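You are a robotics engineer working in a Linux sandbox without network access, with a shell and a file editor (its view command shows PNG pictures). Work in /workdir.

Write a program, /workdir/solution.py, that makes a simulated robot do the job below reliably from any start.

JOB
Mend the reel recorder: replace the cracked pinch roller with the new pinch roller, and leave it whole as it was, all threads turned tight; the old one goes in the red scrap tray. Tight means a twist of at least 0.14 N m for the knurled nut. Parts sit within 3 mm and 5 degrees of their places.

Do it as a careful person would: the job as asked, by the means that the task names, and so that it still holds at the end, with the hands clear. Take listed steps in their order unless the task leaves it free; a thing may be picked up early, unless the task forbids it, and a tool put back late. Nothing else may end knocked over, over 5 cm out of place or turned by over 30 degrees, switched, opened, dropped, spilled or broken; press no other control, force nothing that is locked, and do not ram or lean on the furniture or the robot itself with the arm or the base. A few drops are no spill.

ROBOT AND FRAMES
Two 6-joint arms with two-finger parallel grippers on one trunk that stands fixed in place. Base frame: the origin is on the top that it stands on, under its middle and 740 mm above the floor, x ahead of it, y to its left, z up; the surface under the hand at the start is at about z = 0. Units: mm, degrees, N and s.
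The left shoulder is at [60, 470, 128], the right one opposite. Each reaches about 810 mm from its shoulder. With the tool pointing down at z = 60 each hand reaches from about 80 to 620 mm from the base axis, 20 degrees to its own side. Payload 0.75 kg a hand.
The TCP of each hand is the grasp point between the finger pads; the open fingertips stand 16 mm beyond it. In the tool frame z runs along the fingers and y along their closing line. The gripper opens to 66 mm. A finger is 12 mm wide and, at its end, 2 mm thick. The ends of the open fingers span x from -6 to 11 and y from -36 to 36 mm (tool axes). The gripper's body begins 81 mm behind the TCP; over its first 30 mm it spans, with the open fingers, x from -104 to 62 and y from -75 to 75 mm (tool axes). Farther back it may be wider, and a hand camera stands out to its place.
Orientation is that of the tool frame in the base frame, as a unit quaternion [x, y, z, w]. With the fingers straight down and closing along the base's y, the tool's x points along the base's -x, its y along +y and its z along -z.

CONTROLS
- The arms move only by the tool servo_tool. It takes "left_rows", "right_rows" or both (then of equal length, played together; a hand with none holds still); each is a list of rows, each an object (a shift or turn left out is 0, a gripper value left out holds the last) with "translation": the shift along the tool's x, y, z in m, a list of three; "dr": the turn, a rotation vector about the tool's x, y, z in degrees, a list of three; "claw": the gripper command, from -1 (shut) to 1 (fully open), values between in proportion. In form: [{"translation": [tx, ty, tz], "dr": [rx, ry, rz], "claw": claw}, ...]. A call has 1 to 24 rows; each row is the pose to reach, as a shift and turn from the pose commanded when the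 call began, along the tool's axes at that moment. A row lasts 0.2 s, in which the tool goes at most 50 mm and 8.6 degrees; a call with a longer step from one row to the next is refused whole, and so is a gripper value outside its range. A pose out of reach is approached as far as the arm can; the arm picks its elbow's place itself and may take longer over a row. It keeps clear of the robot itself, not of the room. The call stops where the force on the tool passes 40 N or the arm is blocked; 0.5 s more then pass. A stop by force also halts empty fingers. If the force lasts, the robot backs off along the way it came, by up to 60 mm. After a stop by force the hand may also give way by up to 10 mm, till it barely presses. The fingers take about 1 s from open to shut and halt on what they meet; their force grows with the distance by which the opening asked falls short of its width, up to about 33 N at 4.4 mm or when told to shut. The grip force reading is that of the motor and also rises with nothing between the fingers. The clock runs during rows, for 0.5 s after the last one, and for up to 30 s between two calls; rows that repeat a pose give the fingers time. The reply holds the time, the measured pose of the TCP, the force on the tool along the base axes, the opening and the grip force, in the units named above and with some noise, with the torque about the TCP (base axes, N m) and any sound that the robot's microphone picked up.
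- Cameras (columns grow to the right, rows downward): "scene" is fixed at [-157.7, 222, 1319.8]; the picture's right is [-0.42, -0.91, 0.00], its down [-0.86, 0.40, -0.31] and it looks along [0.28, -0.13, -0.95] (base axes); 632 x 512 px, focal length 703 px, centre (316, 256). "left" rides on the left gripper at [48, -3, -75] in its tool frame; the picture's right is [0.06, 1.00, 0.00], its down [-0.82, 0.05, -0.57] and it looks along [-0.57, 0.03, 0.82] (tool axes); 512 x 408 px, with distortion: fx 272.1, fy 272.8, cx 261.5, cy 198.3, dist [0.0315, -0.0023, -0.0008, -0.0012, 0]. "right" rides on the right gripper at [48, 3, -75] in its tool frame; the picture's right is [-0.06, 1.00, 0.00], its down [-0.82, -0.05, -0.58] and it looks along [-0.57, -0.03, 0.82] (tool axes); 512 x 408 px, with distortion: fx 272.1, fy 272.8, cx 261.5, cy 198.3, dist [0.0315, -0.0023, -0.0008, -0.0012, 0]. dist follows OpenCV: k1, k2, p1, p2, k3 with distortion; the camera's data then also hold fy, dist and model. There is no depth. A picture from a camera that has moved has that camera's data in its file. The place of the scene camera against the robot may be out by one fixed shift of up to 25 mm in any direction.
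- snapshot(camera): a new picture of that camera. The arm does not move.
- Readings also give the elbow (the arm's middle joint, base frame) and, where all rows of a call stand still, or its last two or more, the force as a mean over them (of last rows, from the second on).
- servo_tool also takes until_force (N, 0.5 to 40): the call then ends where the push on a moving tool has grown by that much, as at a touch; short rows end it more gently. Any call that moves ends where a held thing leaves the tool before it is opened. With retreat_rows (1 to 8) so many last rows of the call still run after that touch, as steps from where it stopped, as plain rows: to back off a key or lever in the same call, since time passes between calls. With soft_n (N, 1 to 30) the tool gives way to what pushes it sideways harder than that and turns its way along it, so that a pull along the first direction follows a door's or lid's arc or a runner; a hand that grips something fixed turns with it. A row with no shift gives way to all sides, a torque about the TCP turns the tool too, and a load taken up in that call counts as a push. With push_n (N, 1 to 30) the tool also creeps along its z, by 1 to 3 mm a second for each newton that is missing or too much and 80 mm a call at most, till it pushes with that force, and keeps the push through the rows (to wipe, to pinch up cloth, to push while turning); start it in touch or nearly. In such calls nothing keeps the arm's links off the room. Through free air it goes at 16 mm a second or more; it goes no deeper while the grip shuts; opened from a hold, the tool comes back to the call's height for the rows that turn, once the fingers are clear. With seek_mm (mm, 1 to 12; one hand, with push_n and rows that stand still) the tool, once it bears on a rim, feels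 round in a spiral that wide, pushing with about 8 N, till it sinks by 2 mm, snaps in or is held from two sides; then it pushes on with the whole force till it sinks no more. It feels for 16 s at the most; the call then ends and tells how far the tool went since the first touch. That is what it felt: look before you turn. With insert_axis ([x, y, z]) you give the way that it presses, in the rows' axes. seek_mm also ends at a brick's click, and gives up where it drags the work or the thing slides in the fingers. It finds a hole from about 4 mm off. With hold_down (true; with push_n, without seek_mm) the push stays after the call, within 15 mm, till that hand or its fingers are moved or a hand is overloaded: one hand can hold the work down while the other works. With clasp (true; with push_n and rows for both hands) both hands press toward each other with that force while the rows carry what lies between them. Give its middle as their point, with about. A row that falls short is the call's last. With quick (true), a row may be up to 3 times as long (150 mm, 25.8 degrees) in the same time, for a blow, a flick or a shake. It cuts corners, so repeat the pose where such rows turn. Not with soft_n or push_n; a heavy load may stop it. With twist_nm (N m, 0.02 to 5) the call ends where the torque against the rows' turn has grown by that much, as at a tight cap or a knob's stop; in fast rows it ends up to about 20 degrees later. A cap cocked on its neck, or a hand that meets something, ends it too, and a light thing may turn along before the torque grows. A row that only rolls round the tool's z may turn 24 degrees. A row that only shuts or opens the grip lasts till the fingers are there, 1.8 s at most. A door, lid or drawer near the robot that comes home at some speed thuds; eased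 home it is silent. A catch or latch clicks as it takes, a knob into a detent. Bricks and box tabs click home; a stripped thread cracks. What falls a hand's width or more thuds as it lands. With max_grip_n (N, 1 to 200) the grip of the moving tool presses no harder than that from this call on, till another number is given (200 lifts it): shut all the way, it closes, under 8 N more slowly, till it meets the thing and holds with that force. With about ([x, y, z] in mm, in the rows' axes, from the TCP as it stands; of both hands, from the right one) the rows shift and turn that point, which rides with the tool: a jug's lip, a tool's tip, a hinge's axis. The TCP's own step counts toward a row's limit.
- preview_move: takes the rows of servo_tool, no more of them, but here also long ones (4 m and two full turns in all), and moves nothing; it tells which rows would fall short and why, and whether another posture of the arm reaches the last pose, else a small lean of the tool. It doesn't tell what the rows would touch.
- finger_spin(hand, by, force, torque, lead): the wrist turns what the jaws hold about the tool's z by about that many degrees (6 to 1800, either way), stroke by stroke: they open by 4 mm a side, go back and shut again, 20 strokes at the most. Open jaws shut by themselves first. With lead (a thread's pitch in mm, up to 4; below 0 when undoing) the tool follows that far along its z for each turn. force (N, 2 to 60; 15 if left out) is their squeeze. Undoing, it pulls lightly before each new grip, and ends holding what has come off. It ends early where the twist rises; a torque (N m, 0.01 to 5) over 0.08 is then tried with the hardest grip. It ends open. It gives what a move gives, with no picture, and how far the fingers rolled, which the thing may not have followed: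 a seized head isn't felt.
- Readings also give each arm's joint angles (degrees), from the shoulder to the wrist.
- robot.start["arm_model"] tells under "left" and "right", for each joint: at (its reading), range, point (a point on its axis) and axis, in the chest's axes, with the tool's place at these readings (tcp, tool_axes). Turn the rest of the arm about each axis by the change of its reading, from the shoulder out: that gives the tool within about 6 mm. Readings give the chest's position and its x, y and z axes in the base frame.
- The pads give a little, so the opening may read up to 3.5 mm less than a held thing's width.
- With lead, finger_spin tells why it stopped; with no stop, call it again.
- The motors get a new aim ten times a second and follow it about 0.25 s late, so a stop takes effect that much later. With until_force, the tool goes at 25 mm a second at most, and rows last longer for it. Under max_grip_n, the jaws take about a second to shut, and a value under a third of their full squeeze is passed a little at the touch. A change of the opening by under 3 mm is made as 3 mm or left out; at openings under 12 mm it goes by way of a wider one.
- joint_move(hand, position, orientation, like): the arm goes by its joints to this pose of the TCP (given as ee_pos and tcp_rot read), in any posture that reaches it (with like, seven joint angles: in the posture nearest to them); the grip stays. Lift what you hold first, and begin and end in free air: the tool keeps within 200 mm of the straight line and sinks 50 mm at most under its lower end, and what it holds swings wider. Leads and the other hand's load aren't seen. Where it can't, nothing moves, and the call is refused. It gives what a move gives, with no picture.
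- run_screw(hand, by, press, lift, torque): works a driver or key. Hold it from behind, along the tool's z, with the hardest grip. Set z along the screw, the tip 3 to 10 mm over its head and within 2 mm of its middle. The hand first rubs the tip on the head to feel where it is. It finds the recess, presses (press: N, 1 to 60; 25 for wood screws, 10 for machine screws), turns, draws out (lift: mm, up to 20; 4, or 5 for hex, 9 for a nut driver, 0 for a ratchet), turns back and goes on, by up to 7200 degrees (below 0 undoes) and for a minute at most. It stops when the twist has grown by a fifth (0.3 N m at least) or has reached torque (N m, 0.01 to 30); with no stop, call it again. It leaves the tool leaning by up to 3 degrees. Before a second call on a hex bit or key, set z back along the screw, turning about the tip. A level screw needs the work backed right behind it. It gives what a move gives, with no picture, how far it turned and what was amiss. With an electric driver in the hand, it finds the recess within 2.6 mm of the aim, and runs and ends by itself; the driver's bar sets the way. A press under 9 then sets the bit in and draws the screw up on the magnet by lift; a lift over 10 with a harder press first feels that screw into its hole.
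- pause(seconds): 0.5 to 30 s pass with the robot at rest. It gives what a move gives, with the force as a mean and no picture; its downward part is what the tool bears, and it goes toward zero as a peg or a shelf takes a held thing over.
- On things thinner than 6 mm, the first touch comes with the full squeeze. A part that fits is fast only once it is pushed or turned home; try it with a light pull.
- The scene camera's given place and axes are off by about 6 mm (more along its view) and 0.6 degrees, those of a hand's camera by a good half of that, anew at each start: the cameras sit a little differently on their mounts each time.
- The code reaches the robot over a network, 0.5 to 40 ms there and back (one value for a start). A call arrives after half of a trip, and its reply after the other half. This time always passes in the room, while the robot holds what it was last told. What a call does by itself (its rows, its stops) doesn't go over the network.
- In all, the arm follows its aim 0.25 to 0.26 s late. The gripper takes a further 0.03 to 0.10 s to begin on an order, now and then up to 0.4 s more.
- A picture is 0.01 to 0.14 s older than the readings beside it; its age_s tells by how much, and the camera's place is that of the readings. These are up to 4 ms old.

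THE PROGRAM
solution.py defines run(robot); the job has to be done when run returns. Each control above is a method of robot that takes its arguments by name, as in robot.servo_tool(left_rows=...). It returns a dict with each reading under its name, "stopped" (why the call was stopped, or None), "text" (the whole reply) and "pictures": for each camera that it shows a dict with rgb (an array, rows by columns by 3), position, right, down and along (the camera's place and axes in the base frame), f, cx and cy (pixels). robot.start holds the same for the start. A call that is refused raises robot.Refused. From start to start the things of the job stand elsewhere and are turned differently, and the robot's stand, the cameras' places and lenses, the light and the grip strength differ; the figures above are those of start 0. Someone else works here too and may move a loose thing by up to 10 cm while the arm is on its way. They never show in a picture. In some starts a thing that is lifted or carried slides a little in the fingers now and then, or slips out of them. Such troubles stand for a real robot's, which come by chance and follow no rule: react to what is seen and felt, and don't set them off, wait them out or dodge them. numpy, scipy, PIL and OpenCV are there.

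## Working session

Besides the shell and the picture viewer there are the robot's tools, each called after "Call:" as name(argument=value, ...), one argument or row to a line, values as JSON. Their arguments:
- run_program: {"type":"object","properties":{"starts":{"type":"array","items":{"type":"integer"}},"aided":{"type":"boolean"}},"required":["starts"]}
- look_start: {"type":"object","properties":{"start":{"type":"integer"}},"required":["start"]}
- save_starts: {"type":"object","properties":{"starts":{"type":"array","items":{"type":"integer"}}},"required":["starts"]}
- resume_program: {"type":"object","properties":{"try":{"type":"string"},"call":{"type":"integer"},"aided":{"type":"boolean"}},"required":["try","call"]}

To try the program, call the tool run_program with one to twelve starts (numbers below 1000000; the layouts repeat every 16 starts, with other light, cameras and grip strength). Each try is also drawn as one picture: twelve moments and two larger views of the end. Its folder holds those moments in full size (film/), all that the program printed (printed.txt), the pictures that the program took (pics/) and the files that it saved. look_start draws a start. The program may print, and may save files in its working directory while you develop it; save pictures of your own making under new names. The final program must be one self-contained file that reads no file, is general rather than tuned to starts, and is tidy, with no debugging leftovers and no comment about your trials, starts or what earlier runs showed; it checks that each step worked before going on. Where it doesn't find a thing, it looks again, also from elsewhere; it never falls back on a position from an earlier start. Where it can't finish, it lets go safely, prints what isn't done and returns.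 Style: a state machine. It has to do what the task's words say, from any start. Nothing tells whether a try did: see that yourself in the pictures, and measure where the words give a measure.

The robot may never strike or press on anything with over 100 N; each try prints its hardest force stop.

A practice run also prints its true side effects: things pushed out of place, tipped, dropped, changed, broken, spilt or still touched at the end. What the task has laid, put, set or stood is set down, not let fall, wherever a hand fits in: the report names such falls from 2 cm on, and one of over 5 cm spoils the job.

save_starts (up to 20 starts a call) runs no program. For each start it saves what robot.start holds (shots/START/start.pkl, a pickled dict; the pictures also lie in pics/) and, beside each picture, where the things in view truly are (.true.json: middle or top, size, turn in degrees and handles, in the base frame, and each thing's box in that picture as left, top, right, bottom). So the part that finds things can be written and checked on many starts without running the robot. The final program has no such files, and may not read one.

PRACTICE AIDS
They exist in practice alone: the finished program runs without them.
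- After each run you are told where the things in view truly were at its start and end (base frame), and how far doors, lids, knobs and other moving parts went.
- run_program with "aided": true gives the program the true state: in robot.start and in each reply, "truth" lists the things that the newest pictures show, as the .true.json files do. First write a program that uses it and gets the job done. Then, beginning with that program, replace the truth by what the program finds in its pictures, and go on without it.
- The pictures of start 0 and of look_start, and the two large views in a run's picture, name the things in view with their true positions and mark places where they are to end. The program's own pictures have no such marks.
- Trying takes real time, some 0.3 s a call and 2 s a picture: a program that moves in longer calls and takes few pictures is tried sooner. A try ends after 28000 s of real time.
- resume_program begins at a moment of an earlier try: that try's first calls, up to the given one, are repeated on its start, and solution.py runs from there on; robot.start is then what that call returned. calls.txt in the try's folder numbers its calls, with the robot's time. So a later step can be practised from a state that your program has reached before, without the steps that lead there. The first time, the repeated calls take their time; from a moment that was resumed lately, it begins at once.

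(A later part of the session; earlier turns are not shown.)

Call:
run_program(
  starts=[1,6,12,13,14,15,16,17,18,19,20,21],
  aided=true,
)

```text
start 1: the program ran to its end; ended at 642 s after 495 calls; force stops 0; side effects: none; picture: runs/025_start1/film.png
truly, at the start (base frame, mm): reel recorder middle [204.0, -60.0, 58.0], turned -90.0 degrees; new pinch roller middle [148.0, 130.0, 19.0], turned -90.0 degrees; head cover middle [161.0, -60.0, 90.0], turned -90.0 degrees; red scrap tray top [161.0, -280.0, 16.0], turned -90.0 degrees; orange t-shirt middle [470.0, 494.0, 39.0], its own corners (two of the hem, then the upper outer ends) [[465.0, 413.0, 6.0], [447.0, 489.0, 5.0], [568.0, 510.0, 5.0], [397.0, 433.0, 7.0]], the middle of its top edge [523.0, 586.0, 6.0], 17% lying open; wash tub middle [480.0, 485.0, 43.0], turned -90.0 degrees; red scrap tray middle [161.0, -280.0, 22.0], turned -90.0 degrees; recorder leaflet middle [552.0, 113.0, 133.0], turned -101.0 degrees
truly, at the end (base frame, mm): reel recorder middle [204.0, -60.0, 58.0], turned -90.0 degrees; new pinch roller middle [159.0, -83.0, 81.0], turned -91.0 degrees; head cover middle [161.0, -59.0, 90.0], turned -90.0 degrees; cracked pinch roller middle [162.0, -280.0, 23.0], turned -90.0 degrees; red scrap tray top [161.0, -279.0, 16.0], turned -90.0 degrees; red scrap tray middle [161.0, -279.0, 22.0], turned -90.0 degrees; orange t-shirt middle [470.0, 494.0, 39.0], its own corners (two of the hem, then the upper outer ends) [[465.0, 413.0, 6.0], [447.0, 489.0, 5.0], [568.0, 510.0, 5.0], [397.0, 433.0, 7.0]], the middle of its top edge [523.0, 586.0, 6.0], 17% lying open; wash tub middle [480.0, 485.0, 43.0], turned -90.0 degrees; recorder project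 board middle [222.0, -60.0, 6.0], turned -90.0 degrees; recorder leaflet middle [552.0, 113.0, 133.0], turned -101.0 degrees

start 6: the program ran to its end; ended at 618 s after 467 calls; force stops 0; side effects: none; picture: runs/025_start6/film.png
truly, at the start (base frame, mm): reel recorder middle [206.0, -46.0, 58.0], turned -97.0 degrees; new pinch roller middle [171.0, 149.0, 19.0], turned -96.0 degrees; head cover middle [164.0, -42.0, 90.0], turned -97.0 degrees; red scrap tray top [140.0, -260.0, 16.0], turned -96.0 degrees; recorder project board middle [224.0, -48.0, 6.0], turned -96.0 degrees; red scrap tray middle [140.0, -260.0, 22.0], turned -96.0 degrees; recorder leaflet middle [598.0, 48.0, 133.0], turned -90.0 degrees
truly, at the end (base frame, mm): reel recorder middle [206.0, -46.0, 58.0], turned -97.0 degrees; new pinch roller middle [158.0, -65.0, 81.0], turned -96.0 degrees; knurled nut middle [158.0, -65.0, 101.0], turned -91.0 degrees; head cover middle [164.0, -41.0, 90.0], turned -97.0 degrees; cracked pinch roller middle [140.0, -261.0, 23.0], turned -96.0 degrees; red scrap tray top [140.0, -260.0, 16.0], turned -96.0 degrees; red scrap tray middle [140.0, -260.0, 22.0], turned -96.0 degrees; orange t-shirt middle [470.0, 494.0, 39.0], its own corners (two of the hem, then the upper outer ends) [[465.0, 413.0, 6.0], [447.0, 489.0, 5.0], [568.0, 510.0, 5.0], [397.0, 433.0, 7.0]], the middle of its top edge [523.0, 586.0, 6.0], 17% lying open; wash tub middle [480.0, 485.0, 43.0], turned -90.0 degrees; recorder project board middle [224.0, -48.0, 6.0], turned -97.0 degrees

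start 12: the program ran to its end; ended at 591 s after 455 calls; force stops 0; side effects: none; picture: runs/025_start12/film.png
truly, at the start (base frame, mm): reel recorder middle [251.0, 72.0, 58.0], turned -76.0 degrees; new pinch roller middle [149.0, 242.0, 19.0], turned -76.0 degrees; head cover middle [209.0, 61.0, 90.0], turned -76.0 degrees; red scrap tray top [265.0, -152.0, 16.0], turned -76.0 degrees; red scrap tray middle [265.0, -152.0, 22.0], turned -76.0 degrees; recorder project board middle [268.0, 76.0, 6.0], turned -76.0 degrees; recorder leaflet middle [584.0, 44.0, 133.0], turned -89.0 degrees; orange t-shirt middle [470.0, 544.0, 39.0], its own corners (two of the hem, then the upper outer ends) [[465.0, 463.0, 6.0], [447.0, 539.0, 5.0], [568.0, 560.0, 5.0], [397.0, 483.0, 7.0]], the middle of its top edge [523.0, 636.0, 6.0], 17% lying open; wash tub middle [480.0, 535.0, 43.0], turned -90.0 degrees
truly, at the end (base frame, mm): reel recorder middle [251.0, 71.0, 58.0], turned -76.0 degrees; new pinch roller middle [212.0, 37.0, 81.0], turned 11.0 degrees; knurled nut middle [212.0, 37.0, 101.0], turned -65.0 degrees; head cover middle [350.0, -109.0, 36.0], turned -75.0 degrees; cracked pinch roller middle [265.0, -153.0, 23.0], turned -76.0 degrees; red scrap tray top [265.0, -152.0, 16.0], turned -76.0 degrees; red scrap tray middle [265.0, -152.0, 22.0], turned -76.0 degrees; orange t-shirt middle [470.0, 544.0, 39.0], its own corners (two of the hem, then the upper outer ends) [[465.0, 463.0, 6.0], [447.0, 539.0, 5.0], [568.0, 560.0, 5.0], [397.0, 483.0, 7.0]], the middle of its top edge [523.0, 636.0, 6.0], 17% lying open; wash tub middle [480.0, 535.0, 43.0], turned -90.0 degrees; recorder project board middle [268.0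, 76.0, 6.0], turned -76.0 degrees
Trouble in the step 'snap the head cover home': there is no free place for the head cover.
Trouble in the step 'snap the head cover home': there is no free place for the head cover.
Trouble in the step 'snap the head cover home': there is no free place for the head cover.
Trouble in the step 'snap the head cover home': there is no free place for the head cover.
Trouble in the step 'snap the head cover home': there is no free place for the head cover.
Not done: snap the head cover home; check that the cracked roller lies in the tray.

start 13: the program ran to its end; ended at 763 s after 544 calls; force stops 0; side effects: none; picture: runs/025_start13/film.png
truly, at the start (base frame, mm): reel recorder middle [200.0, 33.0, 58.0], turned -92.0 degrees; new pinch roller middle [150.0, 225.0, 19.0], turned -92.0 degrees; head cover middle [157.0, 34.0, 90.0], turned -92.0 degrees; red scrap tray top [150.0, -186.0, 16.0], turned -92.0 degrees; recorder leaflet middle [582.0, -34.0, 133.0], turned -83.0 degrees; recorder project board middle [218.0, 32.0, 6.0], turned -92.0 degrees; red scrap tray middle [150.0, -186.0, 22.0], turned -92.0 degrees; orange t-shirt middle [470.0, 494.0, 39.0], its own corners (two of the hem, then the upper outer ends) [[465.0, 413.0, 6.0], [447.0, 489.0, 5.0], [568.0, 510.0, 5.0], [397.0, 433.0, 7.0]], the middle of its top edge [523.0, 586.0, 6.0], 17% lying open; wash tub middle [480.0, 485.0, 43.0], turned -90.0 degrees
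truly, at the end (base frame, mm): reel recorder middle [200.0, 33.0, 58.0], turned -92.0 degrees; new pinch roller middle [153.0, 11.0, 81.0], turned -92.0 degrees; dust washer middle [153.0, 10.0, 91.0], turned -93.0 degrees; knurled nut middle [201.0, -127.0, 24.0], turned 105.0 degrees; head cover middle [292.0, -191.0, 36.0], turned -92.0 degrees; cracked pinch roller middle [150.0, -187.0, 23.0], turned -93.0 degrees; red scrap tray top [149.0, -188.0, 16.0], turned -93.0 degrees; orange t-shirt middle [470.0, 494.0, 39.0], its own corners (two of the hem, then the upper outer ends) [[465.0, 413.0, 6.0], [447.0, 489.0, 5.0], [568.0, 510.0, 5.0], [397.0, 433.0, 7.0]], the middle of its top edge [523.0, 586.0, 6.0], 17% lying open; red scrap tray middle [149.0, -188.0, 22.0], turned -93.0 degrees; wash tub middle [480.0, 485.0, 43.0], turned -90.0 degrees; recorder project board middle [218.0, 32.0, 6.0], turned -92.0 degrees
'put the knurled nut back': the right arm was stopped (stopped in row 9 (right hand): the held thing left the tool; the commanded pose is now the measured one).
Trouble in the step 'put the knurled nut back': the knurled nut is not to be found.
Trouble in the step 'put the knurled nut back': the knurled nut is not to be found.
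Trouble in the step 'put the knurled nut back': the knurled nut is not to be found.
Trouble in the step 'put the knurled nut back': the knurled nut is not to be found.
Not done: put the knurled nut back; turn the knurled nut tight; snap the head cover home; check that the cracked roller lies in the tray.

start 14: the program ran to its end; ended at 696 s after 541 calls; force stops 1, the hardest at 40 N; side effects: none; picture: runs/025_start14/film.png
truly, at the start (base frame, mm): reel recorder middle [261.0, -68.0, 58.0], turned -80.0 degrees; new pinch roller middle [171.0, 109.0, 19.0], turned -80.0 degrees; head cover middle [219.0, -76.0, 90.0], turned -80.0 degrees; red scrap tray top [259.0, -292.0, 16.0], turned -80.0 degrees; red scrap tray middle [259.0, -292.0, 22.0], turned -80.0 degrees; orange t-shirt middle [470.0, 494.0, 39.0], its own corners (two of the hem, then the upper outer ends) [[465.0, 413.0, 6.0], [447.0, 489.0, 5.0], [568.0, 510.0, 5.0], [397.0, 433.0, 7.0]], the middle of its top edge [523.0, 586.0, 6.0], 17% lying open; wash tub middle [480.0, 485.0, 43.0], turned -90.0 degrees; recorder project board middle [279.0, -65.0, 6.0], turned -80.0 degrees
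truly, at the end (base frame, mm): reel recorder middle [261.0, -68.0, 58.0], turned -80.0 degrees; new pinch roller middle [220.0, -99.0, 81.0], turned -83.0 degrees; head cover middle [219.0, -76.0, 90.0], turned -80.0 degrees; cracked pinch roller middle [263.0, -291.0, 23.0], turned -80.0 degrees; red scrap tray top [260.0, -292.0, 16.0], turned -80.0 degrees; red scrap tray middle [260.0, -292.0, 22.0], turned -80.0 degrees; orange t-shirt middle [470.0, 494.0, 39.0], its own corners (two of the hem, then the upper outer ends) [[465.0, 413.0, 6.0], [447.0, 489.0, 5.0], [568.0, 510.0, 5.0], [397.0, 433.0, 7.0]], the middle of its top edge [523.0, 586.0, 6.0], 17% lying open; wash tub middle [480.0, 485.0, 43.0], turned -90.0 degrees; recorder project board middle [279.0, -65.0, 6.0], turned -80.0 degrees
opped in row 1 (right hand): the force on the tool passed its limit at 40 N (the readings are from after the stop); the commanded pose is now the measured one).

start 15: the program ran to its end; ended at 595 s after 473 calls; force stops 0; side effects: none; picture: runs/025_start15/film.png
truly, at the start (base frame, mm): reel recorder middle [216.0, -19.0, 58.0], turned -92.0 degrees; new pinch roller middle [165.0, 173.0, 19.0], turned -92.0 degrees; head cover middle [173.0, -18.0, 90.0], turned -92.0 degrees; red scrap tray top [167.0, -238.0, 16.0], turned -92.0 degrees; recorder leaflet middle [517.0, -11.0, 133.0], turned -99.0 degrees; red scrap tray middle [167.0, -238.0, 22.0], turned -92.0 degrees; recorder project board middle [234.0, -20.0, 6.0], turned -92.0 degrees
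truly, at the end (base frame, mm): reel recorder middle [216.0, -19.0, 58.0], turned -92.0 degrees; new pinch roller middle [170.0, -41.0, 81.0], turned -92.0 degrees; knurled nut middle [170.0, -41.0, 101.0], turned -83.0 degrees; head cover middle [173.0, -18.0, 90.0], turned -92.0 degrees; cracked pinch roller middle [169.0, -238.0, 23.0], turned -76.0 degrees; red scrap tray top [168.0, -237.0, 16.0], turned -92.0 degrees; orange t-shirt middle [420.0, 494.0, 39.0], its own corners (two of the hem, then the upper outer ends) [[415.0, 413.0, 6.0], [397.0, 489.0, 5.0], [518.0, 510.0, 5.0], [347.0, 433.0, 7.0]], the middle of its top edge [473.0, 586.0, 6.0], 17% lying open; red scrap tray middle [168.0, -237.0, 22.0], turned -92.0 degrees; wash tub middle [430.0, 485.0, 43.0], turned -90.0 degrees; recorder project board middle [234.0, -19.0, 6.0], turned -92.0 degrees
Trouble in the step 'lift off the dust washer': the fingers did not get hold of the dust washer.

start 16: the program ran to its end; ended at 578 s after 449 calls; force stops 0; side effects: none; picture: runs/025_start16/film.png
truly, at the start (base frame, mm): reel recorder middle [207.0, 6.0, 58.0], turned -98.0 degrees; new pinch roller middle [178.0, 202.0, 19.0], turned -98.0 degrees; head cover middle [165.0, 12.0, 90.0], turned -98.0 degrees; red scrap tray top [135.0, -206.0, 16.0], turned -98.0 degrees; recorder leaflet middle [553.0, 101.0, 133.0], turned -90.0 degrees; recorder project board middle [225.0, 4.0, 6.0], turned -98.0 degrees; red scrap tray middle [135.0, -206.0, 22.0], turned -98.0 degrees
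truly, at the end (base frame, mm): reel recorder middle [207.0, 6.0, 58.0], turned -98.0 degrees; new pinch roller middle [158.0, -11.0, 81.0], turned -98.0 degrees; knurled nut middle [159.0, -11.0, 101.0], turned -90.0 degrees; head cover middle [165.0, 12.0, 90.0], turned -98.0 degrees; cracked pinch roller middle [136.0, -200.0, 23.0], turned -99.0 degrees; red scrap tray top [136.0, -198.0, 16.0], turned -98.0 degrees; red scrap tray middle [136.0, -198.0, 22.0], turned -98.0 degrees; orange t-shirt middle [420.0, 544.0, 39.0], its own corners (two of the hem, then the upper outer ends) [[416.0, 463.0, 6.0], [397.0, 539.0, 5.0], [518.0, 560.0, 5.0], [347.0, 483.0, 7.0]], the middle of its top edge [473.0, 636.0, 6.0], 17% lying open; wash tub middle [430.0, 535.0, 43.0], turned -90.0 degrees; recorder leaflet middle [553.0, 101.0, 133.0], turned -90.0 degrees

start 17: the program ran to its end; ended at 609 s after 472 calls; force stops 0; side effects: none; picture: runs/025_start17/film.png
truly, at the start (base frame, mm): reel recorder middle [204.0, -60.0, 58.0], turned -90.0 degrees; new pinch roller middle [148.0, 130.0, 19.0], turned -90.0 degrees; head cover middle [161.0, -60.0, 90.0], turned -90.0 degrees; red scrap tray top [161.0, -280.0, 16.0], turned -90.0 degrees; recorder project board middle [222.0, -60.0, 6.0], turned -90.0 degrees; recorder leaflet middle [552.0, 113.0, 133.0], turned -101.0 degrees; red scrap tray middle [161.0, -280.0, 22.0], turned -90.0 degrees
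truly, at the end (base frame, mm): reel recorder middle [204.0, -60.0, 58.0], turned -90.0 degrees; new pinch roller middle [158.0, -84.0, 81.0], turned -96.0 degrees; head cover middle [161.0, -59.0, 90.0], turned -90.0 degrees; cracked pinch roller middle [162.0, -280.0, 23.0], turned -91.0 degrees; red scrap tray top [161.0, -279.0, 16.0], turned -90.0 degrees; red scrap tray middle [161.0, -279.0, 22.0], turned -90.0 degrees; orange t-shirt middle [470.0, 494.0, 39.0], its own corners (two of the hem, then the upper outer ends) [[465.0, 413.0, 6.0], [447.0, 489.0, 5.0], [568.0, 510.0, 5.0], [397.0, 433.0, 7.0]], the middle of its top edge [523.0, 586.0, 6.0], 17% lying open; wash tub middle [480.0, 485.0, 43.0], turned -90.0 degrees; recorder project board middle [222.0, -60.0, 6.0], turned -90.0 degrees; recorder leaflet middle [552.0, 113.0, 133.0], turned -101.0 degrees

start 18: the program ran to its end; ended at 751 s after 542 calls; force stops 0; side effects: none; picture: runs/025_start18/film.png
truly, at the start (base frame, mm): reel recorder middle [210.0, -28.0, 58.0], turned -91.0 degrees; new pinch roller middle [157.0, 163.0, 19.0], turned -91.0 degrees; head cover middle [167.0, -27.0, 90.0], turned -91.0 degrees; red scrap tray top [164.0, -247.0, 16.0], turned -91.0 degrees; recorder leaflet middle [495.0, 108.0, 133.0], turned -91.0 degrees; recorder project board middle [228.0, -28.0, 6.0], turned -91.0 degrees; red scrap tray middle [164.0, -247.0, 22.0], turned -91.0 degrees
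truly, at the end (base frame, mm): reel recorder middle [210.0, -28.0, 58.0], turned -91.0 degrees; new pinch roller middle [163.0, -51.0, 81.0], turned -91.0 degrees; dust washer middle [163.0, -51.0, 91.0], turned -87.0 degrees; knurled nut middle [66.0, -16.0, 12.0], turned -163.0 degrees; head cover middle [306.0, -249.0, 36.0], turned -91.0 degrees; cracked pinch roller middle [164.0, -247.0, 23.0], turned -89.0 degrees; red scrap tray top [164.0, -247.0, 16.0], turned -91.0 degrees; red scrap tray middle [164.0, -247.0, 22.0], turned -91.0 degrees; orange t-shirt middle [420.0, 544.0, 39.0], its own corners (two of the hem, then the upper outer ends) [[416.0, 463.0, 6.0], [397.0, 539.0, 5.0], [518.0, 560.0, 5.0], [347.0, 483.0, 7.0]], the middle of its top edge [473.0, 636.0, 6.0], 17% lying open; wash tub middle [430.0, 535.0, 43.0], turned -90.0 degrees; recorder leaflet middle [495.0, 108.0, 133.0], turned -91.0 degrees; recorder project board middle [228.0, -28.0, 6.0], turned -91.0 degrees
Trouble in the step 'turn the knurled nut tight': the fingers did not get hold of the knurled nut.
Trouble in the step 'turn the knurled nut tight': the knurled nut is not to be found.
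Trouble in the step 'turn the knurled nut tight': the knurled nut is not to be found.
Trouble in the step 'turn the knurled nut tight': the knurled nut is not to be found.
Trouble in the step 'turn the knurled nut tight': the knurled nut is not to be found.
Not done: turn the knurled nut tight; snap the head cover home; check that the cracked roller lies in the tray.

start 19: the program ran to its end; ended at 630 s after 501 calls; force stops 1, the hardest at 40 N; side effects: none; picture: runs/025_start19/film.png
truly, at the start (base frame, mm): reel recorder middle [259.0, -4.0, 58.0], turned -79.0 degrees; new pinch roller middle [168.0, 172.0, 19.0], turned -79.0 degrees; head cover middle [217.0, -12.0, 90.0], turned -79.0 degrees; red scrap tray top [259.0, -228.0, 16.0], turned -79.0 degrees; red scrap tray middle [259.0, -228.0, 22.0], turned -79.0 degrees; recorder project board middle [277.0, -1.0, 6.0], turned -79.0 degrees; recorder leaflet middle [576.0, -60.0, 133.0], turned -91.0 degrees
truly, at the end (base frame, mm): reel recorder middle [259.0, -4.0, 58.0], turned -79.0 degrees; new pinch roller middle [218.0, -36.0, 81.0], turned -79.0 degrees; knurled nut middle [218.0, -36.0, 101.0], turned -70.0 degrees; head cover middle [217.0, -12.0, 90.0], turned -79.0 degrees; cracked pinch roller middle [258.0, -228.0, 23.0], turned -77.0 degrees; red scrap tray top [259.0, -228.0, 16.0], turned -79.0 degrees; red scrap tray middle [259.0, -228.0, 22.0], turned -79.0 degrees; wash tub middle [480.0, 535.0, 43.0], turned -90.0 degrees
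Trouble in the step 'snap the head cover home': the head cover has not snapped home.

start 20: the program ran to its end; ended at 567 s after 443 calls; force stops 0; side effects: none; picture: runs/025_start20/film.png
truly, at the start (base frame, mm): reel recorder middle [252.0, -26.0, 58.0], turned -88.0 degrees; new pinch roller middle [189.0, 162.0, 19.0], turned -88.0 degrees; head cover middle [209.0, -28.0, 90.0], turned -88.0 degrees; red scrap tray top [218.0, -248.0, 16.0], turned -88.0 degrees; recorder leaflet middle [534.0, 170.0, 133.0], turned -87.0 degrees; red scrap tray middle [218.0, -248.0, 22.0], turned -88.0 degrees; recorder project board middle [270.0, -26.0, 6.0], turned -88.0 degrees
truly, at the end (base frame, mm): reel recorder middle [252.0, -26.0, 58.0], turned -88.0 degrees; new pinch roller middle [207.0, -52.0, 81.0], turned -95.0 degrees; dust washer middle [207.0, -53.0, 91.0], turned -68.0 degrees; knurled nut middle [207.0, -52.0, 101.0], turned -79.0 degrees; head cover middle [209.0, -28.0, 90.0], turned -88.0 degrees; cracked pinch roller middle [218.0, -249.0, 23.0], turned -88.0 degrees; red scrap tray top [218.0, -248.0, 16.0], turned -88.0 degrees; red scrap tray middle [218.0, -248.0, 22.0], turned -88.0 degrees; orange t-shirt middle [420.0, 544.0, 39.0], its own corners (two of the hem, then the upper outer ends) [[416.0, 463.0, 6.0], [397.0, 539.0, 5.0], [518.0, 560.0, 5.0], [347.0, 483.0, 7.0]], the middle of its top edge [473.0, 636.0, 6.0], 17% lying open; wash tub middle [430.0, 535.0, 43.0], turned -90.0 degrees; recorder leaflet middle [534.0, 170.0, 133.0], turned -87.0 degrees; recorder project board middle [270.0, -26.0, 6.0], turned -88.0 degrees

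start 21: the program ran to its end; ended at 656 s after 500 calls; force stops 0; side effects: none; picture: runs/025_start21/film.png
truly, at the start (base frame, mm): reel recorder middle [231.0, -46.0, 58.0], turned -82.0 degrees; new pinch roller middle [147.0, 134.0, 19.0], turned -82.0 degrees; head cover middle [189.0, -52.0, 90.0], turned -82.0 degrees; red scrap tray top [221.0, -269.0, 16.0], turned -82.0 degrees; orange t-shirt middle [470.0, 444.0, 39.0], its own corners (two of the hem, then the upper outer ends) [[465.0, 363.0, 6.0], [447.0, 439.0, 5.0], [568.0, 460.0, 5.0], [397.0, 383.0, 7.0]], the middle of its top edge [523.0, 536.0, 6.0], 17% lying open; wash tub middle [480.0, 435.0, 43.0], turned -90.0 degrees; red scrap tray middle [221.0, -269.0, 22.0], turned -82.0 degrees; recorder project board middle [249.0, -43.0, 6.0], turned -82.0 degrees
truly, at the end (base frame, mm): reel recorder middle [231.0, -45.0, 58.0], turned -82.0 degrees; new pinch roller middle [189.0, -76.0, 81.0], turned -81.0 degrees; head cover middle [188.0, -52.0, 90.0], turned -82.0 degrees; cracked pinch roller middle [221.0, -269.0, 23.0], turned -82.0 degrees; red scrap tray top [221.0, -269.0, 16.0], turned -82.0 degrees; red scrap tray middle [221.0, -269.0, 22.0], turned -82.0 degrees; orange t-shirt middle [470.0, 444.0, 39.0], its own corners (two of the hem, then the upper outer ends) [[465.0, 363.0, 6.0], [447.0, 439.0, 5.0], [568.0, 460.0, 5.0], [397.0, 383.0, 7.0]], the middle of its top edge [523.0, 536.0, 6.0], 17% lying open; wash tub middle [480.0, 435.0, 43.0], turned -90.0 degrees; recorder project board middle [249.0, -43.0, 6.0], turned -82.0 degrees
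```

```bash
cd /workdir/dev; python3 summ.py 025
```

```text
025_start1 OK calls 495 t=641.9 lo tw ['[0.21, 0.18, 0.2, 0.21, 0.49] '] snap ['8']
025_start6 OK calls 467 t=618.0 lo tw ['[0.19, 0.21, 0.21, 0.21, 0.4] '] snap ['12']
025_start12 FAIL calls 455 t=591.4 lo tw ['[0.22, 0.25] '] snap []
      TROUBLE there is no free place for the head cover.; TROUBLE there is no free place for the head cover.; TROUBLE there is no free place for the head cover.; TROUBLE there is no free place for the head cover.; TROUBLE there is no free place for the head cover.
025_start13 FAIL calls 544 t=763.3 lo tw [] snap []
      #281 lower dust wa F; #314 TEXT ['stopped in row 9 (right hand): the held thing left the tool; the commanded pos; TROUBLE the right arm was stopped (stopped in row 9 (right hand): the held thi; #320 miss knurled; #322 miss knurled; #324 miss knurled; #326 miss knurled; #328 miss knurled; #330 miss knurled; #332 miss knurled; #334 miss knurled; #336 miss knurled
025_start14 OK calls 541 t=695.9 lo tw ['[0.25] '] snap ['16']
      #289 lower new pin F; #379 miss knurled; #381 TEXT ['stopped in row 1 (right hand): the force on the tool passed its limit at 40 N ; TROUBLE the right arm was stopped (stopped in row 1 (right hand): the force on
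025_start15 OK calls 473 t=594.6 lo tw ['[0.2, 0.27] '] snap ['12']
      TROUBLE the fingers did not get hold of the dust washer.
025_start16 OK calls 449 t=577.7 lo tw ['[0.19, 0.25] '] snap ['16']
      #42 slide head co ok x0.4 z4.9 p1.1; #409 miss knurled
025_start17 OK calls 472 t=609.4 lo tw ['[0.21, 0.21, 0.24, 0.21, 0.26] '] snap ['12']
025_start18 FAIL calls 542 t=751.2 lo tw [] snap []
      #307 miss knurled; TROUBLE the fingers did not get hold of the knurled nut.; #314 miss knurled; #316 miss knurled; #318 miss knurled; #320 miss knurled; #322 miss knurled; #324 miss knurled; #326 miss knurled; #328 miss knurled; #330 miss knurled; #332 miss knurled
025_start19 OK calls 501 t=630.5 lo tw ['[0.2, 0.25] '] snap ['16']
      #439 slide head co ok x-4.9 z4.0 p0.6; #454 TEXT ['stopped in row 4 (right hand): the force on the tool passed its limit at 40 N ; TROUBLE the head cover has not snapped home.
025_start20 OK calls 443 t=567.1 lo tw ['[0.21, 0.3] '] snap ['16']
      #156 slide knurled ok x-0.1 z2.3 p2.2
025_start21 OK calls 500 t=656.1 lo tw ['[0.15, 0.2, 0.23, 0.19, 0.25] '] snap ['12']
      #281 lower new pin F; #476 slide head co ok x0.6 z5.1 p1.3
```

```bash
cd /workdir/runs; echo == 13; awk '/ fit_washer/,0' 025_start13/log.txt | cut -c1-200 | head -40; echo == 18; awk '/ start_nut/,0' 025_start18/log.txt | cut -c1-200 | head -30
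```

```text
== 13
#252 t=326.6 fit_washer
  #260 find dust wa ok [259.1  30.6  12. ] n=86 s=0.88 fits=1 err [-1.   0.6  0. ] tilt 0 cpu 0.0
  #262 find dust wa ok [259.3  30.7  12. ] n=85 s=0.87 fits=1 err [-0.8  0.6 -0. ] tilt 0 cpu 0.0
  #264 find dust wa ok [259.4  30.7  12. ] n=97 s=0.98 fits=1 err [-0.7  0.6 -0. ] tilt 0 cpu 0.0
  #265 grip dust wa open 20.2 force 18.8 held [-0.2  0.  17.8]
  #267 hand dust wa ok d=[-0. -0.  0. -0. -0. -0.] n=74 s=0.96 fits=1 err [-0.8  0.7 -0.3] tilt 0 open 20.2
  #271 hand dust wa ok d=[ 0.2 -0.  -0.3 -0.   0.6  0. ] n=66 s=0.86 fits=1 err [-0.6 -0.4  0.4] tilt 0 open 20.2
  #273 hand dust wa ok d=[-0.1  0.   0.2 -0.  -0.1  0. ] n=74 s=0.96 fits=1 err [-0.4  0.2 -0.2] tilt 0 open 20.2
  #281 lower dust wa ok=False calls 6 off [-0.8  0.3  7.2]
  #283 hand dust wa ok d=[ 0.1 -0.  -0.9 -0.   0.6  0. ] n=64 s=0.83 fits=1 err [-0.1  0.1  0.1] tilt 1 open 20.2
  #285 hand dust wa ok d=[ 0.   0.  -0.   0.   0.1 -0. ] n=70 s=0.91 fits=1 err [ 0.1 -0.4 -0.2] tilt 1 open 20.2
  #292 lower dust wa ok=True calls 3 off [ 0.2 -0.6 -0.2]
  #296 find dust wa ok [ 23.9 -45.9  86.9] n=65 s=0.89 fits=6 err [-0.7  0.3 -0.1] tilt 0 cpu 0.1
#296 t=380.2 start_nut
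  #301 find knurled ok [200.3  28.3  11.8] n=87 s=0.90 fits=1 err [ 0.1  0.3 -0.7] tilt 0 cpu 0.0
  #304 find knurled ok [200.1  28.5  11.8] n=87 s=0.89 fits=1 err [-0.   0.5 -0.7] tilt 0 cpu 0.0
  #309 find knurled ok [200.3  28.5  12. ] n=85 s=0.87 fits=1 err [ 0.2  0.5 -0.5] tilt 0 cpu 0.0
  #310 grip knurled open 22.1 force 33.2 held [-0.1 -0.  18.3]
  #312 hand knurled ok d=[-0.6 -0.1  0.4 -0.1 -2.  -0. ] n=73 s=0.95 fits=1 err [ 0.6  1.1 -0.7] tilt 0 open 22.1
  #314 TEXT ['stopped in row 9 (right hand): the held thing left the tool; the commanded pose is now the measured one']
Trouble in the step 'put the knurled nut back': the right arm was stopped (stopped in row 9 (right hand): the held thing left the tool; the commanded pose is now the measured one).
#318 t=404.9 start_nut
  #320 find knurled NO [129.9  -0.7  93.4] n=50 s=0.50 fits=5 err [-30.   -7.3  74.9] tilt 90 cpu 0.4
  #322 find knurled NO [129.9  -0.7  93.4] n=40 s=0.40 fits=4 err [-30.   -7.3  74.9] tilt 90 cpu 0.3
  #324 find knurled NO [129.9  -0.7  93.4] n=33 s=0.33 fits=5 err [-30.   -7.3  74.9] tilt 90 cpu 0.3
  #326 find knurled NO [129.9  -0.7  93.4] n=28 s=0.28 fits=5 err [-30.   -7.3  74.9] tilt 90 cpu 0.3
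  #328 find knurled NO [129.9  -0.7  93.4] n=39 s=0.41 fits=5 err [-30.   -7.3  74.9] tilt 90 cpu 0.3
  #330 find knurled NO [129.9  -0.7  93.4] n=20 s=0.20 fits=4 err [-30.   -7.3  74.9] tilt 90 cpu 0.3
  #332 find knurled NO [129.9  -0.7  93.4] n=15 s=0.15 fits=3 err [-30.   -7.3  74.9] tilt 90 cpu 0.3
  #334 find knurled NO [129.9  -0.7  93.4] n=26 s=0.26 fits=4 err [-30.   -7.3  74.9] tilt 90 cpu 0.3
  #336 find knurled NO [129.9  -0.7  93.4] n=30 s=0.30 fits=5 err [-30.   -7.3  74.9] tilt 90 cpu 0.3
  #338 find knurled NO [129.9  -0.7  93.4] n=32 s=0.33 fits=4 err [-30.   -7.3  74.9] tilt 90 cpu 0.3
  #340 find knurled NO [129.9  -0.7  93.4] n=22 s=0.23 fits=4 err [-30.   -7.3  74.9] tilt 90 cpu 0.3
  #342 find knurled NO [129.9  -0.7  93.4] n=28 s=0.28 fits=5 err [-30.   -7.3  74.9] tilt 90 cpu 0.3
  #348 find knurled NO [129.9  -0.7  93.4] n=20 s=0.22 fits=4  cpu 0.3
  #354 find knurled NO [129.9  -0.7  93.4] n=27 s=0.32 fits=3 err [-30.   -7.3  74.9] tilt 90 cpu 0.2
  #360 find knurled NO [129.9  -0.7  93.4] n=51 s=0.50 fits=10 err [-30.   -7.3  74.9] tilt 90 cpu 0.3
  #362 find knurled NO [129.9  -0.7  93.4] n=18 s=0.18 fits=3 err [-30.   -7.3  74.9] tilt 90 cpu 0.3
  #364 find knurled NO [129.9  -0.7  93.4] n=40 s=0.39 fits=4 err [-30.   -7.3  74.9] tilt 90 cpu 0.3
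  #366 find knurled NO [129.9  -0.7  93.4] n=20 s=0.20 fits=4 err [-30.   -7.3  74.9] tilt 90 cpu 0.4
== 18
#280 t=357.7 start_nut
  #285 find knurled ok [199.4  29.1  11.6] n=86 s=0.88 fits=1 err [-0.2  0.6 -0.9] tilt 0 cpu 0.0
  #287 find knurled ok [199.5  29.5  11.8] n=83 s=0.85 fits=1 err [-0.1  1.  -0.7] tilt 0 cpu 0.0
  #289 find knurled ok [199.5  29.4  12. ] n=73 s=0.74 fits=1 err [ 0.   0.9 -0.5] tilt 0 cpu 0.0
  #290 grip knurled open 22.1 force 33.5 held [ 0.2  0.  16.9]
  #292 hand knurled ok d=[-0.4 -0.1  0.4  0.  -1.9  0. ] n=67 s=0.88 fits=1 err [ 0.2  1.4 -0.1] tilt 0 open 22.1
  #296 hand knurled ok d=[ 0.  -0.   0.2 -0.   0.4 -0. ] n=46 s=0.61 fits=6 err [-0.4  0.2 -0.6] tilt 2 open 22.1
  #299 hand knurled ok d=[ 0.1  0.  -0.1 -0.  -0.1 -0. ] n=51 s=0.67 fits=6 err [ 0.2  0.4 -1.2] tilt 2 open 22.1
  #301 lower knurled ok=True calls 1 off [ 1.  -0.8  1.3]
  #302 press 2 moved [-0.  0. -0.] F [1.6, 8.3, 11.2]
#303 t=384.8 tighten_nut
  #307 find knurled NO [ 23.8 -48.8 103.2] n=35 s=0.35 fits=8 err [33.2 95.4 96.7] tilt 90 cpu 0.3
  #309 grip knurled open 0.2 force 0.0 held [-0.3  0.  18.2]
Trouble in the step 'turn the knurled nut tight': the fingers did not get hold of the knurled nut.
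#312 t=396.4 tighten_nut
  #314 find knurled NO [ 23.3 -48.4 103.3] n=36 s=0.35 fits=8 err [32.8 95.8 96.8] tilt 90 cpu 0.4
  #316 find knurled NO [ 23.3 -48.4 103.3] n=45 s=0.49 fits=7 err [32.8 95.8 96.8] tilt 90 cpu 0.4
  #318 find knurled NO [ 23.3 -48.4 103.3] n=35 s=0.36 fits=8 err [32.8 95.8 96.8] tilt 90 cpu 0.3
  #320 find knurled NO [ 23.3 -48.4 103.3] n=33 s=0.34 fits=8 err [32.8 95.8 96.8] tilt 90 cpu 0.4
  #322 find knurled NO [ 23.3 -48.4 103.3] n=32 s=0.34 fits=11 err [32.8 95.8 96.8] tilt 90 cpu 0.4
  #324 find knurled NO [ 23.3 -48.4 103.3] n=49 s=0.49 fits=14 err [32.8 95.8 96.8] tilt 90 cpu 0.4
  #326 find knurled NO [ 23.3 -48.4 103.3] n=21 s=0.21 fits=6 err [32.8 95.8 96.8] tilt 90 cpu 0.3
  #328 find knurled NO [ 23.3 -48.4 103.3] n=31 s=0.31 fits=9 err [32.8 95.8 96.8] tilt 90 cpu 0.4
  #330 find knurled NO [ 23.3 -48.4 103.3] n=30 s=0.30 fits=11 err [32.8 95.8 96.8] tilt 90 cpu 0.4
  #332 find knurled NO [ 23.3 -48.4 103.3] n=42 s=0.42 fits=9 err [32.8 95.8 96.8] tilt 90 cpu 0.4
  #334 find knurled NO [ 23.3 -48.4 103.3] n=33 s=0.33 fits=9 err [32.8 95.8 96.8] tilt 90 cpu 0.3
  #336 find knurled NO [ 23.3 -48.4 103.3] n=30 s=0.31 fits=9 err [32.8 95.8 96.8] tilt 90 cpu 0.3
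  #338 find knurled NO [ 23.3 -48.4 103.3] n=27 s=0.26 fits=7 err [32.8 95.8 96.8] tilt 90 cpu 0.3
  #344 find knurled NO [ 23.3 -48.4 103.3] n=40 s=0.43 fits=9 err [32.8 95.8 96.8] tilt 90 cpu 0.3
  #350 find knurled NO [ 23.3 -48.4 103.3] n=22 s=0.22 fits=8  cpu 0.3
```

```bash
cd /workdir/runs; echo == 14; awk '/ fit_roller/,0' 025_start14/log.txt | cut -c1-200 | head -90; echo == 19; awk '/ fit_cover/,0' 025_start19/log.txt | cut -c1-200 | head -50
```

```text
== 14
#231 t=305.2 fit_roller
  #240 find new pin ok [-190.6  -56.4   11.9] n=95 s=0.97 fits=1 err [-0.6  1.5 -0.6] tilt 0 cpu 0.0
  #242 find new pin ok [-190.4  -56.5   11.8] n=92 s=0.94 fits=1 err [-0.5  1.4 -0.7] tilt 0 cpu 0.0
  #245 find new pin ok [-190.6  -56.6   11.7] n=91 s=0.93 fits=1 err [-0.6  1.3 -0.8] tilt 0 cpu 0.0
  #246 grip new pin open 23.0 force 19.0 held [-0.2  0.  18.9]
  #248 hand new pin ok d=[-0.3  0.  -0.1  0.1  0.1  0. ] n=78 s=1.00 fits=1 err [-0.8  2.1 -0.5] tilt 0 open 23.0
  #251 hand new pin ok d=[-0.1 -0.   0.1  0.1 -0.1 -0. ] n=78 s=1.00 fits=1 err [-0.4  1.4  0.3] tilt 0 open 23.0
  #258 find new pin ok [-99.2 -60.3  65.8] n=89 s=0.91 fits=1 err [-0.1  0.4 -0.7] tilt 0 cpu 0.0
  #266 find new pin ok [-99.1 -60.2  65.5] n=90 s=0.91 fits=1 err [-0.1  0.5 -1. ] tilt 0 cpu 0.0
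  #268 find new pin ok [-99.1 -60.1  65.4] n=90 s=0.91 fits=1 err [-0.1  0.6 -1.1] tilt 0 cpu 0.0
  #271 find new pin ok [-99.1 -60.2  65.5] n=91 s=0.93 fits=1 err [-0.1  0.6 -1. ] tilt 0 cpu 0.0
  #272 grip new pin open 23.0 force 19.0 held [ 1.4  0.  19.9]
  #274 hand new pin ok d=[-0.9 -0.  -0.4 -0.  -0.  -0. ] n=79 s=1.00 fits=1 err [ 0.1  0.9 -0.5] tilt 0 open 23.0
  #278 hand new pin ok d=[0.  0.  0.  0.  0.1 0. ] n=79 s=1.00 fits=1 err [-0.2 -0.2 -0.8] tilt 0 open 23.0
  #281 hand new pin ok d=[ 0.1 -0.  -0.3  0.  -0.2  0. ] n=75 s=0.95 fits=1 err [ 0.1  0.2 -0.5] tilt 0 open 23.0
  #289 lower new pin ok=False calls 4 off [-0.7  0.8 29.1]
  #291 hand new pin ok d=[-0.   0.   0.2  0.   0.3  0. ] n=79 s=1.00 fits=1 err [ 0.  -0.2 -0.9] tilt 0 open 23.0
  #294 hand new pin ok d=[ 0.  -0.  -0.2  0.  -0.2  0. ] n=75 s=0.95 fits=1 err [-0.2  0.4 -0.5] tilt 0 open 23.0
  #303 settle r (0.4, 1.2, 0.6000000000000001) tries 8 ok=True miss [-0.2 -0.4 -0.6 -0.5  0.  -0.3] stretch 0.75
  #311 lower new pin ok=True calls 8 off [-0.1  0.2 -0.2]
  #315 find new pin ok [ 23.9 -45.9  73.5] n=78 s=0.94 fits=9 err [ 0.5 -0.1 -1. ] tilt 0 cpu 0.1
#315 t=411.9 fit_washer
  #319 find dust wa ok [259.6  29.7  12.8] n=86 s=0.87 fits=1 err [ 0.2 -1.7  0.8] tilt 0 cpu 0.0
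  #321 find dust wa ok [259.5  29.7  12.6] n=94 s=0.95 fits=1 err [ 0.1 -1.7  0.6] tilt 0 cpu 0.0
  #324 find dust wa ok [259.3  30.1  12.7] n=96 s=0.97 fits=1 err [-0.1 -1.3  0.7] tilt 0 cpu 0.0
  #325 grip dust wa open 20.2 force 19.4 held [-0.1 -0.  17.9]
  #327 hand dust wa ok d=[ 0.  -0.  -0.2 -0.   0.  -0. ] n=71 s=0.91 fits=1 err [ 0.8 -1.5  1.1] tilt 0 open 20.2
  #331 hand dust wa ok d=[ 0.1 -0.  -0.  -0.   0.8  0. ] n=64 s=0.82 fits=1 err [-0.  -0.4 -0.1] tilt 0 open 20.2
  #333 hand dust wa ok d=[ 0.1  0.  -0.3  0.  -0.1 -0. ] n=72 s=0.92 fits=1 err [-0.1 -0.9  0.6] tilt 1 open 20.2
  #343 lower dust wa ok=True calls 4 off [ 0.1  0.  -0.9]
  #347 find dust wa ok [ 23.9 -45.9  86.8] n=60 s=0.78 fits=6 err [-0.4  0.  -0.2] tilt 0 cpu 0.1
#347 t=447.2 start_nut
  #352 find knurled ok [200.3  28.1  11.9] n=88 s=0.90 fits=1 err [ 0.3 -0.6 -0.6] tilt 0 cpu 0.0
  #354 find knurled ok [200.5  28.   12.2] n=88 s=0.90 fits=1 err [ 0.4 -0.7 -0.3] tilt 0 cpu 0.0
  #357 find knurled ok [200.4  28.1  12.4] n=84 s=0.86 fits=1 err [ 0.4 -0.6 -0.1] tilt 0 cpu 0.0
  #358 grip knurled open 22.1 force 32.9 held [-0.8 -0.  18. ]
  #360 hand knurled ok d=[-0.8 -0.   0.6 -0.  -1.9 -0. ] n=74 s=0.97 fits=1 err [ 0.8 -0.5 -0. ] tilt 0 open 22.1
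  #364 hand knurled ok d=[-0.3 -0.1  0.3 -0.  -0.3 -0. ] n=46 s=0.61 fits=5 err [-1.1 -0.3 -1.1] tilt 2 open 22.1
  #367 hand knurled ok d=[ 0.2 -0.  -0.  -0.   0.3 -0. ] n=49 s=0.65 fits=5 err [-0.8 -0.8 -1.3] tilt 2 open 22.1
  #373 lower knurled ok=True calls 1 off [ 0.8 -0.5  1.2]
  #374 press 2 moved [-0.  -0.1 -0. ] F [0.9, 1.4, 2.7]
#375 t=480.5 tighten_nut
  #379 find knurled NO [ 26.9 -47.5 102.7] n=43 s=0.43 fits=8 err [ 1.   1.7 -0.8] tilt 11 cpu 0.3
  #381 TEXT ['stopped in row 1 (right hand): the force on the tool passed its limit at 40 N (the readings are from after the stop); the commanded pose is now the measured one']
  #382 grip knurled open 25.2 force 0.1 held [-1.8 -0.2 18.9]
Trouble in the step 'turn the knurled nut tight': the right arm was stopped (stopped in row 1 (right hand): the force on the tool passed its limit at 40 N (the readings are from after the stop); the c
#383 t=491.1 tighten_nut
  #385 find knurled ok [ 76.4 -63.5  66. ] n=78 s=0.78 fits=10 err [ 0.2 -0.3 -0.5] tilt 0 cpu 0.4
#385 t=496.3 start_nut
  #388 find knurled ok [ 76.5 -63.4  66. ] n=79 s=0.81 fits=1 err [ 0.3 -0.3 -0.5] tilt 0 cpu 0.0
  #390 find knurled ok [ 76.5 -63.5  66. ] n=78 s=0.80 fits=1 err [ 0.4 -0.3 -0.5] tilt 0 cpu 0.0
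  #394 find knurled ok [ 76.5 -63.5  66. ] n=71 s=0.72 fits=1 err [ 0.4 -0.3 -0.5] tilt 0 cpu 0.0
  #395 grip knurled open 22.1 force 32.9 held [ 0.3  0.  18.3]
  #397 hand knurled ok d=[-1.6  0.   0.4  0.  -0.8  0. ] n=64 s=0.84 fits=1 err [-0.7 -0.7 -0.5] tilt 0 open 22.1
  #401 hand knurled ok d=[ 0.3  0.  -0.3 -0.   0.7 -0. ] n=54 s=0.72 fits=1 err [-0.1 -0.5  0.4] tilt 1 open 22.1
  #404 hand knurled ok d=[-0.1  0.   0.  -0.  -0.3 -0. ] n=52 s=0.69 fits=1 err [ 0.1 -0.1 -0.1] tilt 1 open 22.1
  #407 lower knurled ok=True calls 1 off [-0.8 -0.1  0.1]
  #408 press 2 moved [-0.  -0.1 -0. ] F [0.4, 0.3, 6.7]
#409 t=523.5 tighten_nut
  #413 find knurled ok [ 23.9 -45.9 101.3] n=72 s=0.73 fits=1 err [-0.4  0.  -0.2] tilt 0 cpu 0.0
  #420 find knurled ok [ 23.9 -45.9 100.8] n=74 s=0.75 fits=1 err [-0.4  0.   0.3] tilt 0 cpu 0.0
  #427 find knurled ok [ 23.9 -45.9 100.3] n=78 s=0.79 fits=1 err [-0.4  0.  -0.2] tilt 0 cpu 0.0
  #434 find knurled ok [ 23.9 -45.9  99.8] n=82 s=0.83 fits=1 err [-0.4  0.   0.3] tilt 0 cpu 0.0
  #441 find knurled ok [ 23.9 -45.9  99.1] n=74 s=0.76 fits=1 err [-0.4  0.  -0.4] tilt 0 cpu 0.0
  #450 find knurled ok [ 23.9 -45.9  98.5] n=79 s=0.81 fits=1 err [-0.4  0.   0. ] tilt 0 cpu 0.0
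  #457 find knurled ok [ 23.9 -45.9  98.1] n=73 s=0.74 fits=1 err [-0.4  0.  -0.4] tilt 0 cpu 0.0
  #466 find knurled ok [ 23.9 -45.9  97.7] n=76 s=0.78 fits=1 err [-0.4  0.   0.2] tilt 0 cpu 0.0
  #473 find knurled ok [ 23.9 -45.9  97.2] n=75 s=0.77 fits=1 err [-0.4  0.  -0.3] tilt 0 cpu 0.0
  #480 find knurled ok [ 23.9 -45.9  96.7] n=75 s=0.77 fits=1 err [-0.4  0.   0.2] tilt 0 cpu 0.0
  #487 find knurled ok [ 23.9 -45.9  96.3] n=79 s=0.81 fits=1 err [-0.4  0.  -0.2] tilt 0 cpu 0.0
  #496 find knurled ok [ 23.9 -45.9  95.6] n=65 s=0.66 fits=1 err [-0.4  0.   0.1] tilt 0 cpu 0.0
twists [0.25] friction 0.05
  #503 find knurled ok [ 23.9 -45.9  95.7] n=77 s=0.79 fits=3 err [-0.4  0.   0.2] tilt 0 cpu 0.0
#503 t=649.9 fit_cover
  #507 find head co ok [219.8 100.7  11.7] n=172 s=0.99 fits=1 err [ 0.6 -1.8 -0.8] tilt 0 cpu 0.0
  #509 find head co ok [219.6 100.9  11.7] n=173 s=0.99 fits=1 err [ 0.5 -1.6 -0.8] tilt 0 cpu 0.0
  #512 find head co ok [219.4 100.8  12. ] n=165 s=0.98 fits=1 err [ 0.3 -1.7 -0.5] tilt 0 cpu 0.0
  #513 grip head co open 44.0 force 32.7 held [-0.6  0.  32.5]
  #515 hand head co ok d=[-0.   0.2 -0.2 -0.  -0.3  0. ] n=150 s=0.98 fits=1 err [ 0.2 -1.3 -0.2] tilt 0 open 44.0
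  #519 hand head co ok d=[ 0.2 -0.1 -0.   0.2  0.2  0. ] n=151 s=0.99 fits=1 err [-0.2  0.   0.2] tilt 0 open 44.0
  #521 hand head co ok d=[-0.1 -0.   0.1  0.  -0.1  0. ] n=149 s=0.97 fits=1 err [-0.5  0.5 -0.5] tilt 0 open 44.0
  #526 lower head co ok=True calls 2 off [-0.9  0.2 -0.1]
  #527 press 4 moved [ 0.3 -0.2 -0. ] F [-2.5, -2.9, 6.4]
  #528 press 8 moved [ 0.2 -0.1 -0.1] F [0.6, 0.6, 9.7]
  #529 press 12 moved [ 0.3 -0.1 -0.3] F [0.2, 1.9, 14.6]
  #530 TEXT ['heard: snap']
  #530 press 16 moved [ 0.  -0.3 -0.9] F [2.1, 7.0, 17.9]
  #534 find head co ok [  0.1 -43.1  66. ] n=168 s=0.96 fits=2 err [-0.5 -0.3 -0.5] tilt 0 cpu 0.0
#534 t=685.1 check
  #537 find red scr ok [220. -41.   0.] score=0.84 err [-0.4 -1.1  0. ] tilt 0 cpu 0.1
== 19
#420 t=535.6 fit_cover
  #424 find head co ok [219.  100.2  12.1] n=162 s=0.95 fits=1 err [-0.9  1.3 -0.4] tilt 0 cpu 0.0
  #426 find head co ok [219.2 100.1  12.1] n=161 s=0.95 fits=1 err [-0.7  1.2 -0.4] tilt 0 cpu 0.0
  #430 find head co ok [219.1 100.2  12.1] n=151 s=0.92 fits=1 err [-0.8  1.4 -0.4] tilt 0 cpu 0.0
  #431 grip head co open 44.1 force 33.2 held [ 0.4  0.  34.1]
  #433 hand head co ok d=[ 0.1  0.2 -0.9 -0.  -0.3  0. ] n=141 s=0.94 fits=1 err [-1.1  0.8  0.6] tilt 0 open 44.1
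  #437 hand head co ok d=[-0.5 -0.1  0.2  0.1  0.3  0.1] n=149 s=0.99 fits=1 err [-0.1 -0.3 -0.8] tilt 0 open 44.1
  #439 hand head co ok d=[-4.9 -0.   4.  -0.2  0.6  0. ] n=138 s=0.88 fits=2 err [-6.  -0.1 -0.7] tilt 1 open 44.1
  #447 lower head co ok=True calls 5 off [-0.8 -0.3  1.9]
  #448 press 4 moved [-0.   0.  -0.1] F [1.4, 2.8, 10.6]
  #449 press 8 moved [ 0. -0. -0.] F [3.8, 10.8, 16.9]
  #450 press 12 moved [ 0.1 -0.  -0. ] F [4.0, 8.9, 18.7]
  #451 press 16 moved [-0.  0.  0.] F [5.5, 13.6, 22.7]
  #452 press 20 moved [ 0.1 -0.  -0. ] F [3.7, 9.3, 22.7]
  #453 press 24 moved [ 0.2  0.1 -0.2] F [4.4, 12.8, 29.6]
  #454 TEXT ['stopped in row 4 (right hand): the force on the tool passed its limit at 40 N (the readings are from after the stop); the commanded pose is now the measured one']
  #455 press 28 moved [ 0.  -0.3  0. ] F [0.0, 1.5, -1.0]
  #459 find head co ok [  3.7 -43.   69. ] n=160 s=0.94 fits=2 err [-1.   0.7 -0.5] tilt 4 cpu 0.0
Trouble in the step 'snap the head cover home': the head cover has not snapped home.
#460 t=585.0 fit_cover
  #463 find head co ok [  4.  -43.   69.1] n=155 s=0.91 fits=1 err [-0.7  0.7 -0.4] tilt 4 cpu 0.0
  #465 find head co ok [  3.5 -42.9  69.1] n=164 s=0.96 fits=1 err [-1.2  0.8 -0.4] tilt 4 cpu 0.0
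  #471 find head co ok [  3.1 -43.   69.2] n=158 s=0.95 fits=1 err [-1.6  0.7 -0.3] tilt 4 cpu 0.0
  #472 grip head co open 44.1 force 32.7 held [-0.7 -0.  33.4]
  #474 press -5 moved [-1.1  0.6  4.5] F [0.2, 1.6, -6.1]
  #476 hand head co ok d=[ 0.3  0.1 -0.1 -0.1 -3.7 -0.5] n=142 s=0.96 fits=1 err [-0.6  0.9 -0.6] tilt 4 open 44.1
  #480 hand head co ok d=[-0.   0.1 -0.1 -0.1  0.2  0. ] n=144 s=0.97 fits=1 err [-0.4  0.2 -0.4] tilt 0 open 44.1
  #483 hand head co ok d=[-0.1 -0.   0.1  0.  -0.2  0. ] n=146 s=0.99 fits=1 err [-0.8  0.3 -0.2] tilt 0 open 44.1
  #487 lower head co ok=True calls 2 off [-0.3 -0.2 -0.3]
  #488 press 4 moved [ 0.2  0.1 -0.3] F [2.4, 8.7, 12.3]
  #489 press 8 moved [-0.  -0.1 -0.1] F [0.6, -2.0, 11.5]
  #490 press 12 moved [ 0.1 -0.1 -0. ] F [4.0, 5.2, 18.5]
  #491 TEXT ['heard: snap']
  #491 press 16 moved [-0.3  0.5 -0.9] F [3.5, 6.3, 21.1]
  #495 find head co ok [  0.1 -43.   65.6] n=162 s=0.95 fits=2 err [ 0.2 -0.3 -0.9] tilt 0 cpu 0.0
#495 t=620.3 check
  #497 find red scr ok [220. -41.   0.] score=0.81 err [0.1 1.7 0. ] tilt 0 cpu 0.1
  #499 find cracked ok [220.3 -42.7  16. ] n=97 s=0.98 fits=1 err [ 0.6  1.1 -0.5] tilt 0 cpu 0.0
The recorder is mended.
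END calls 501 t=630.5 looks 97 settle tries mean 0.9 cpu 18
```

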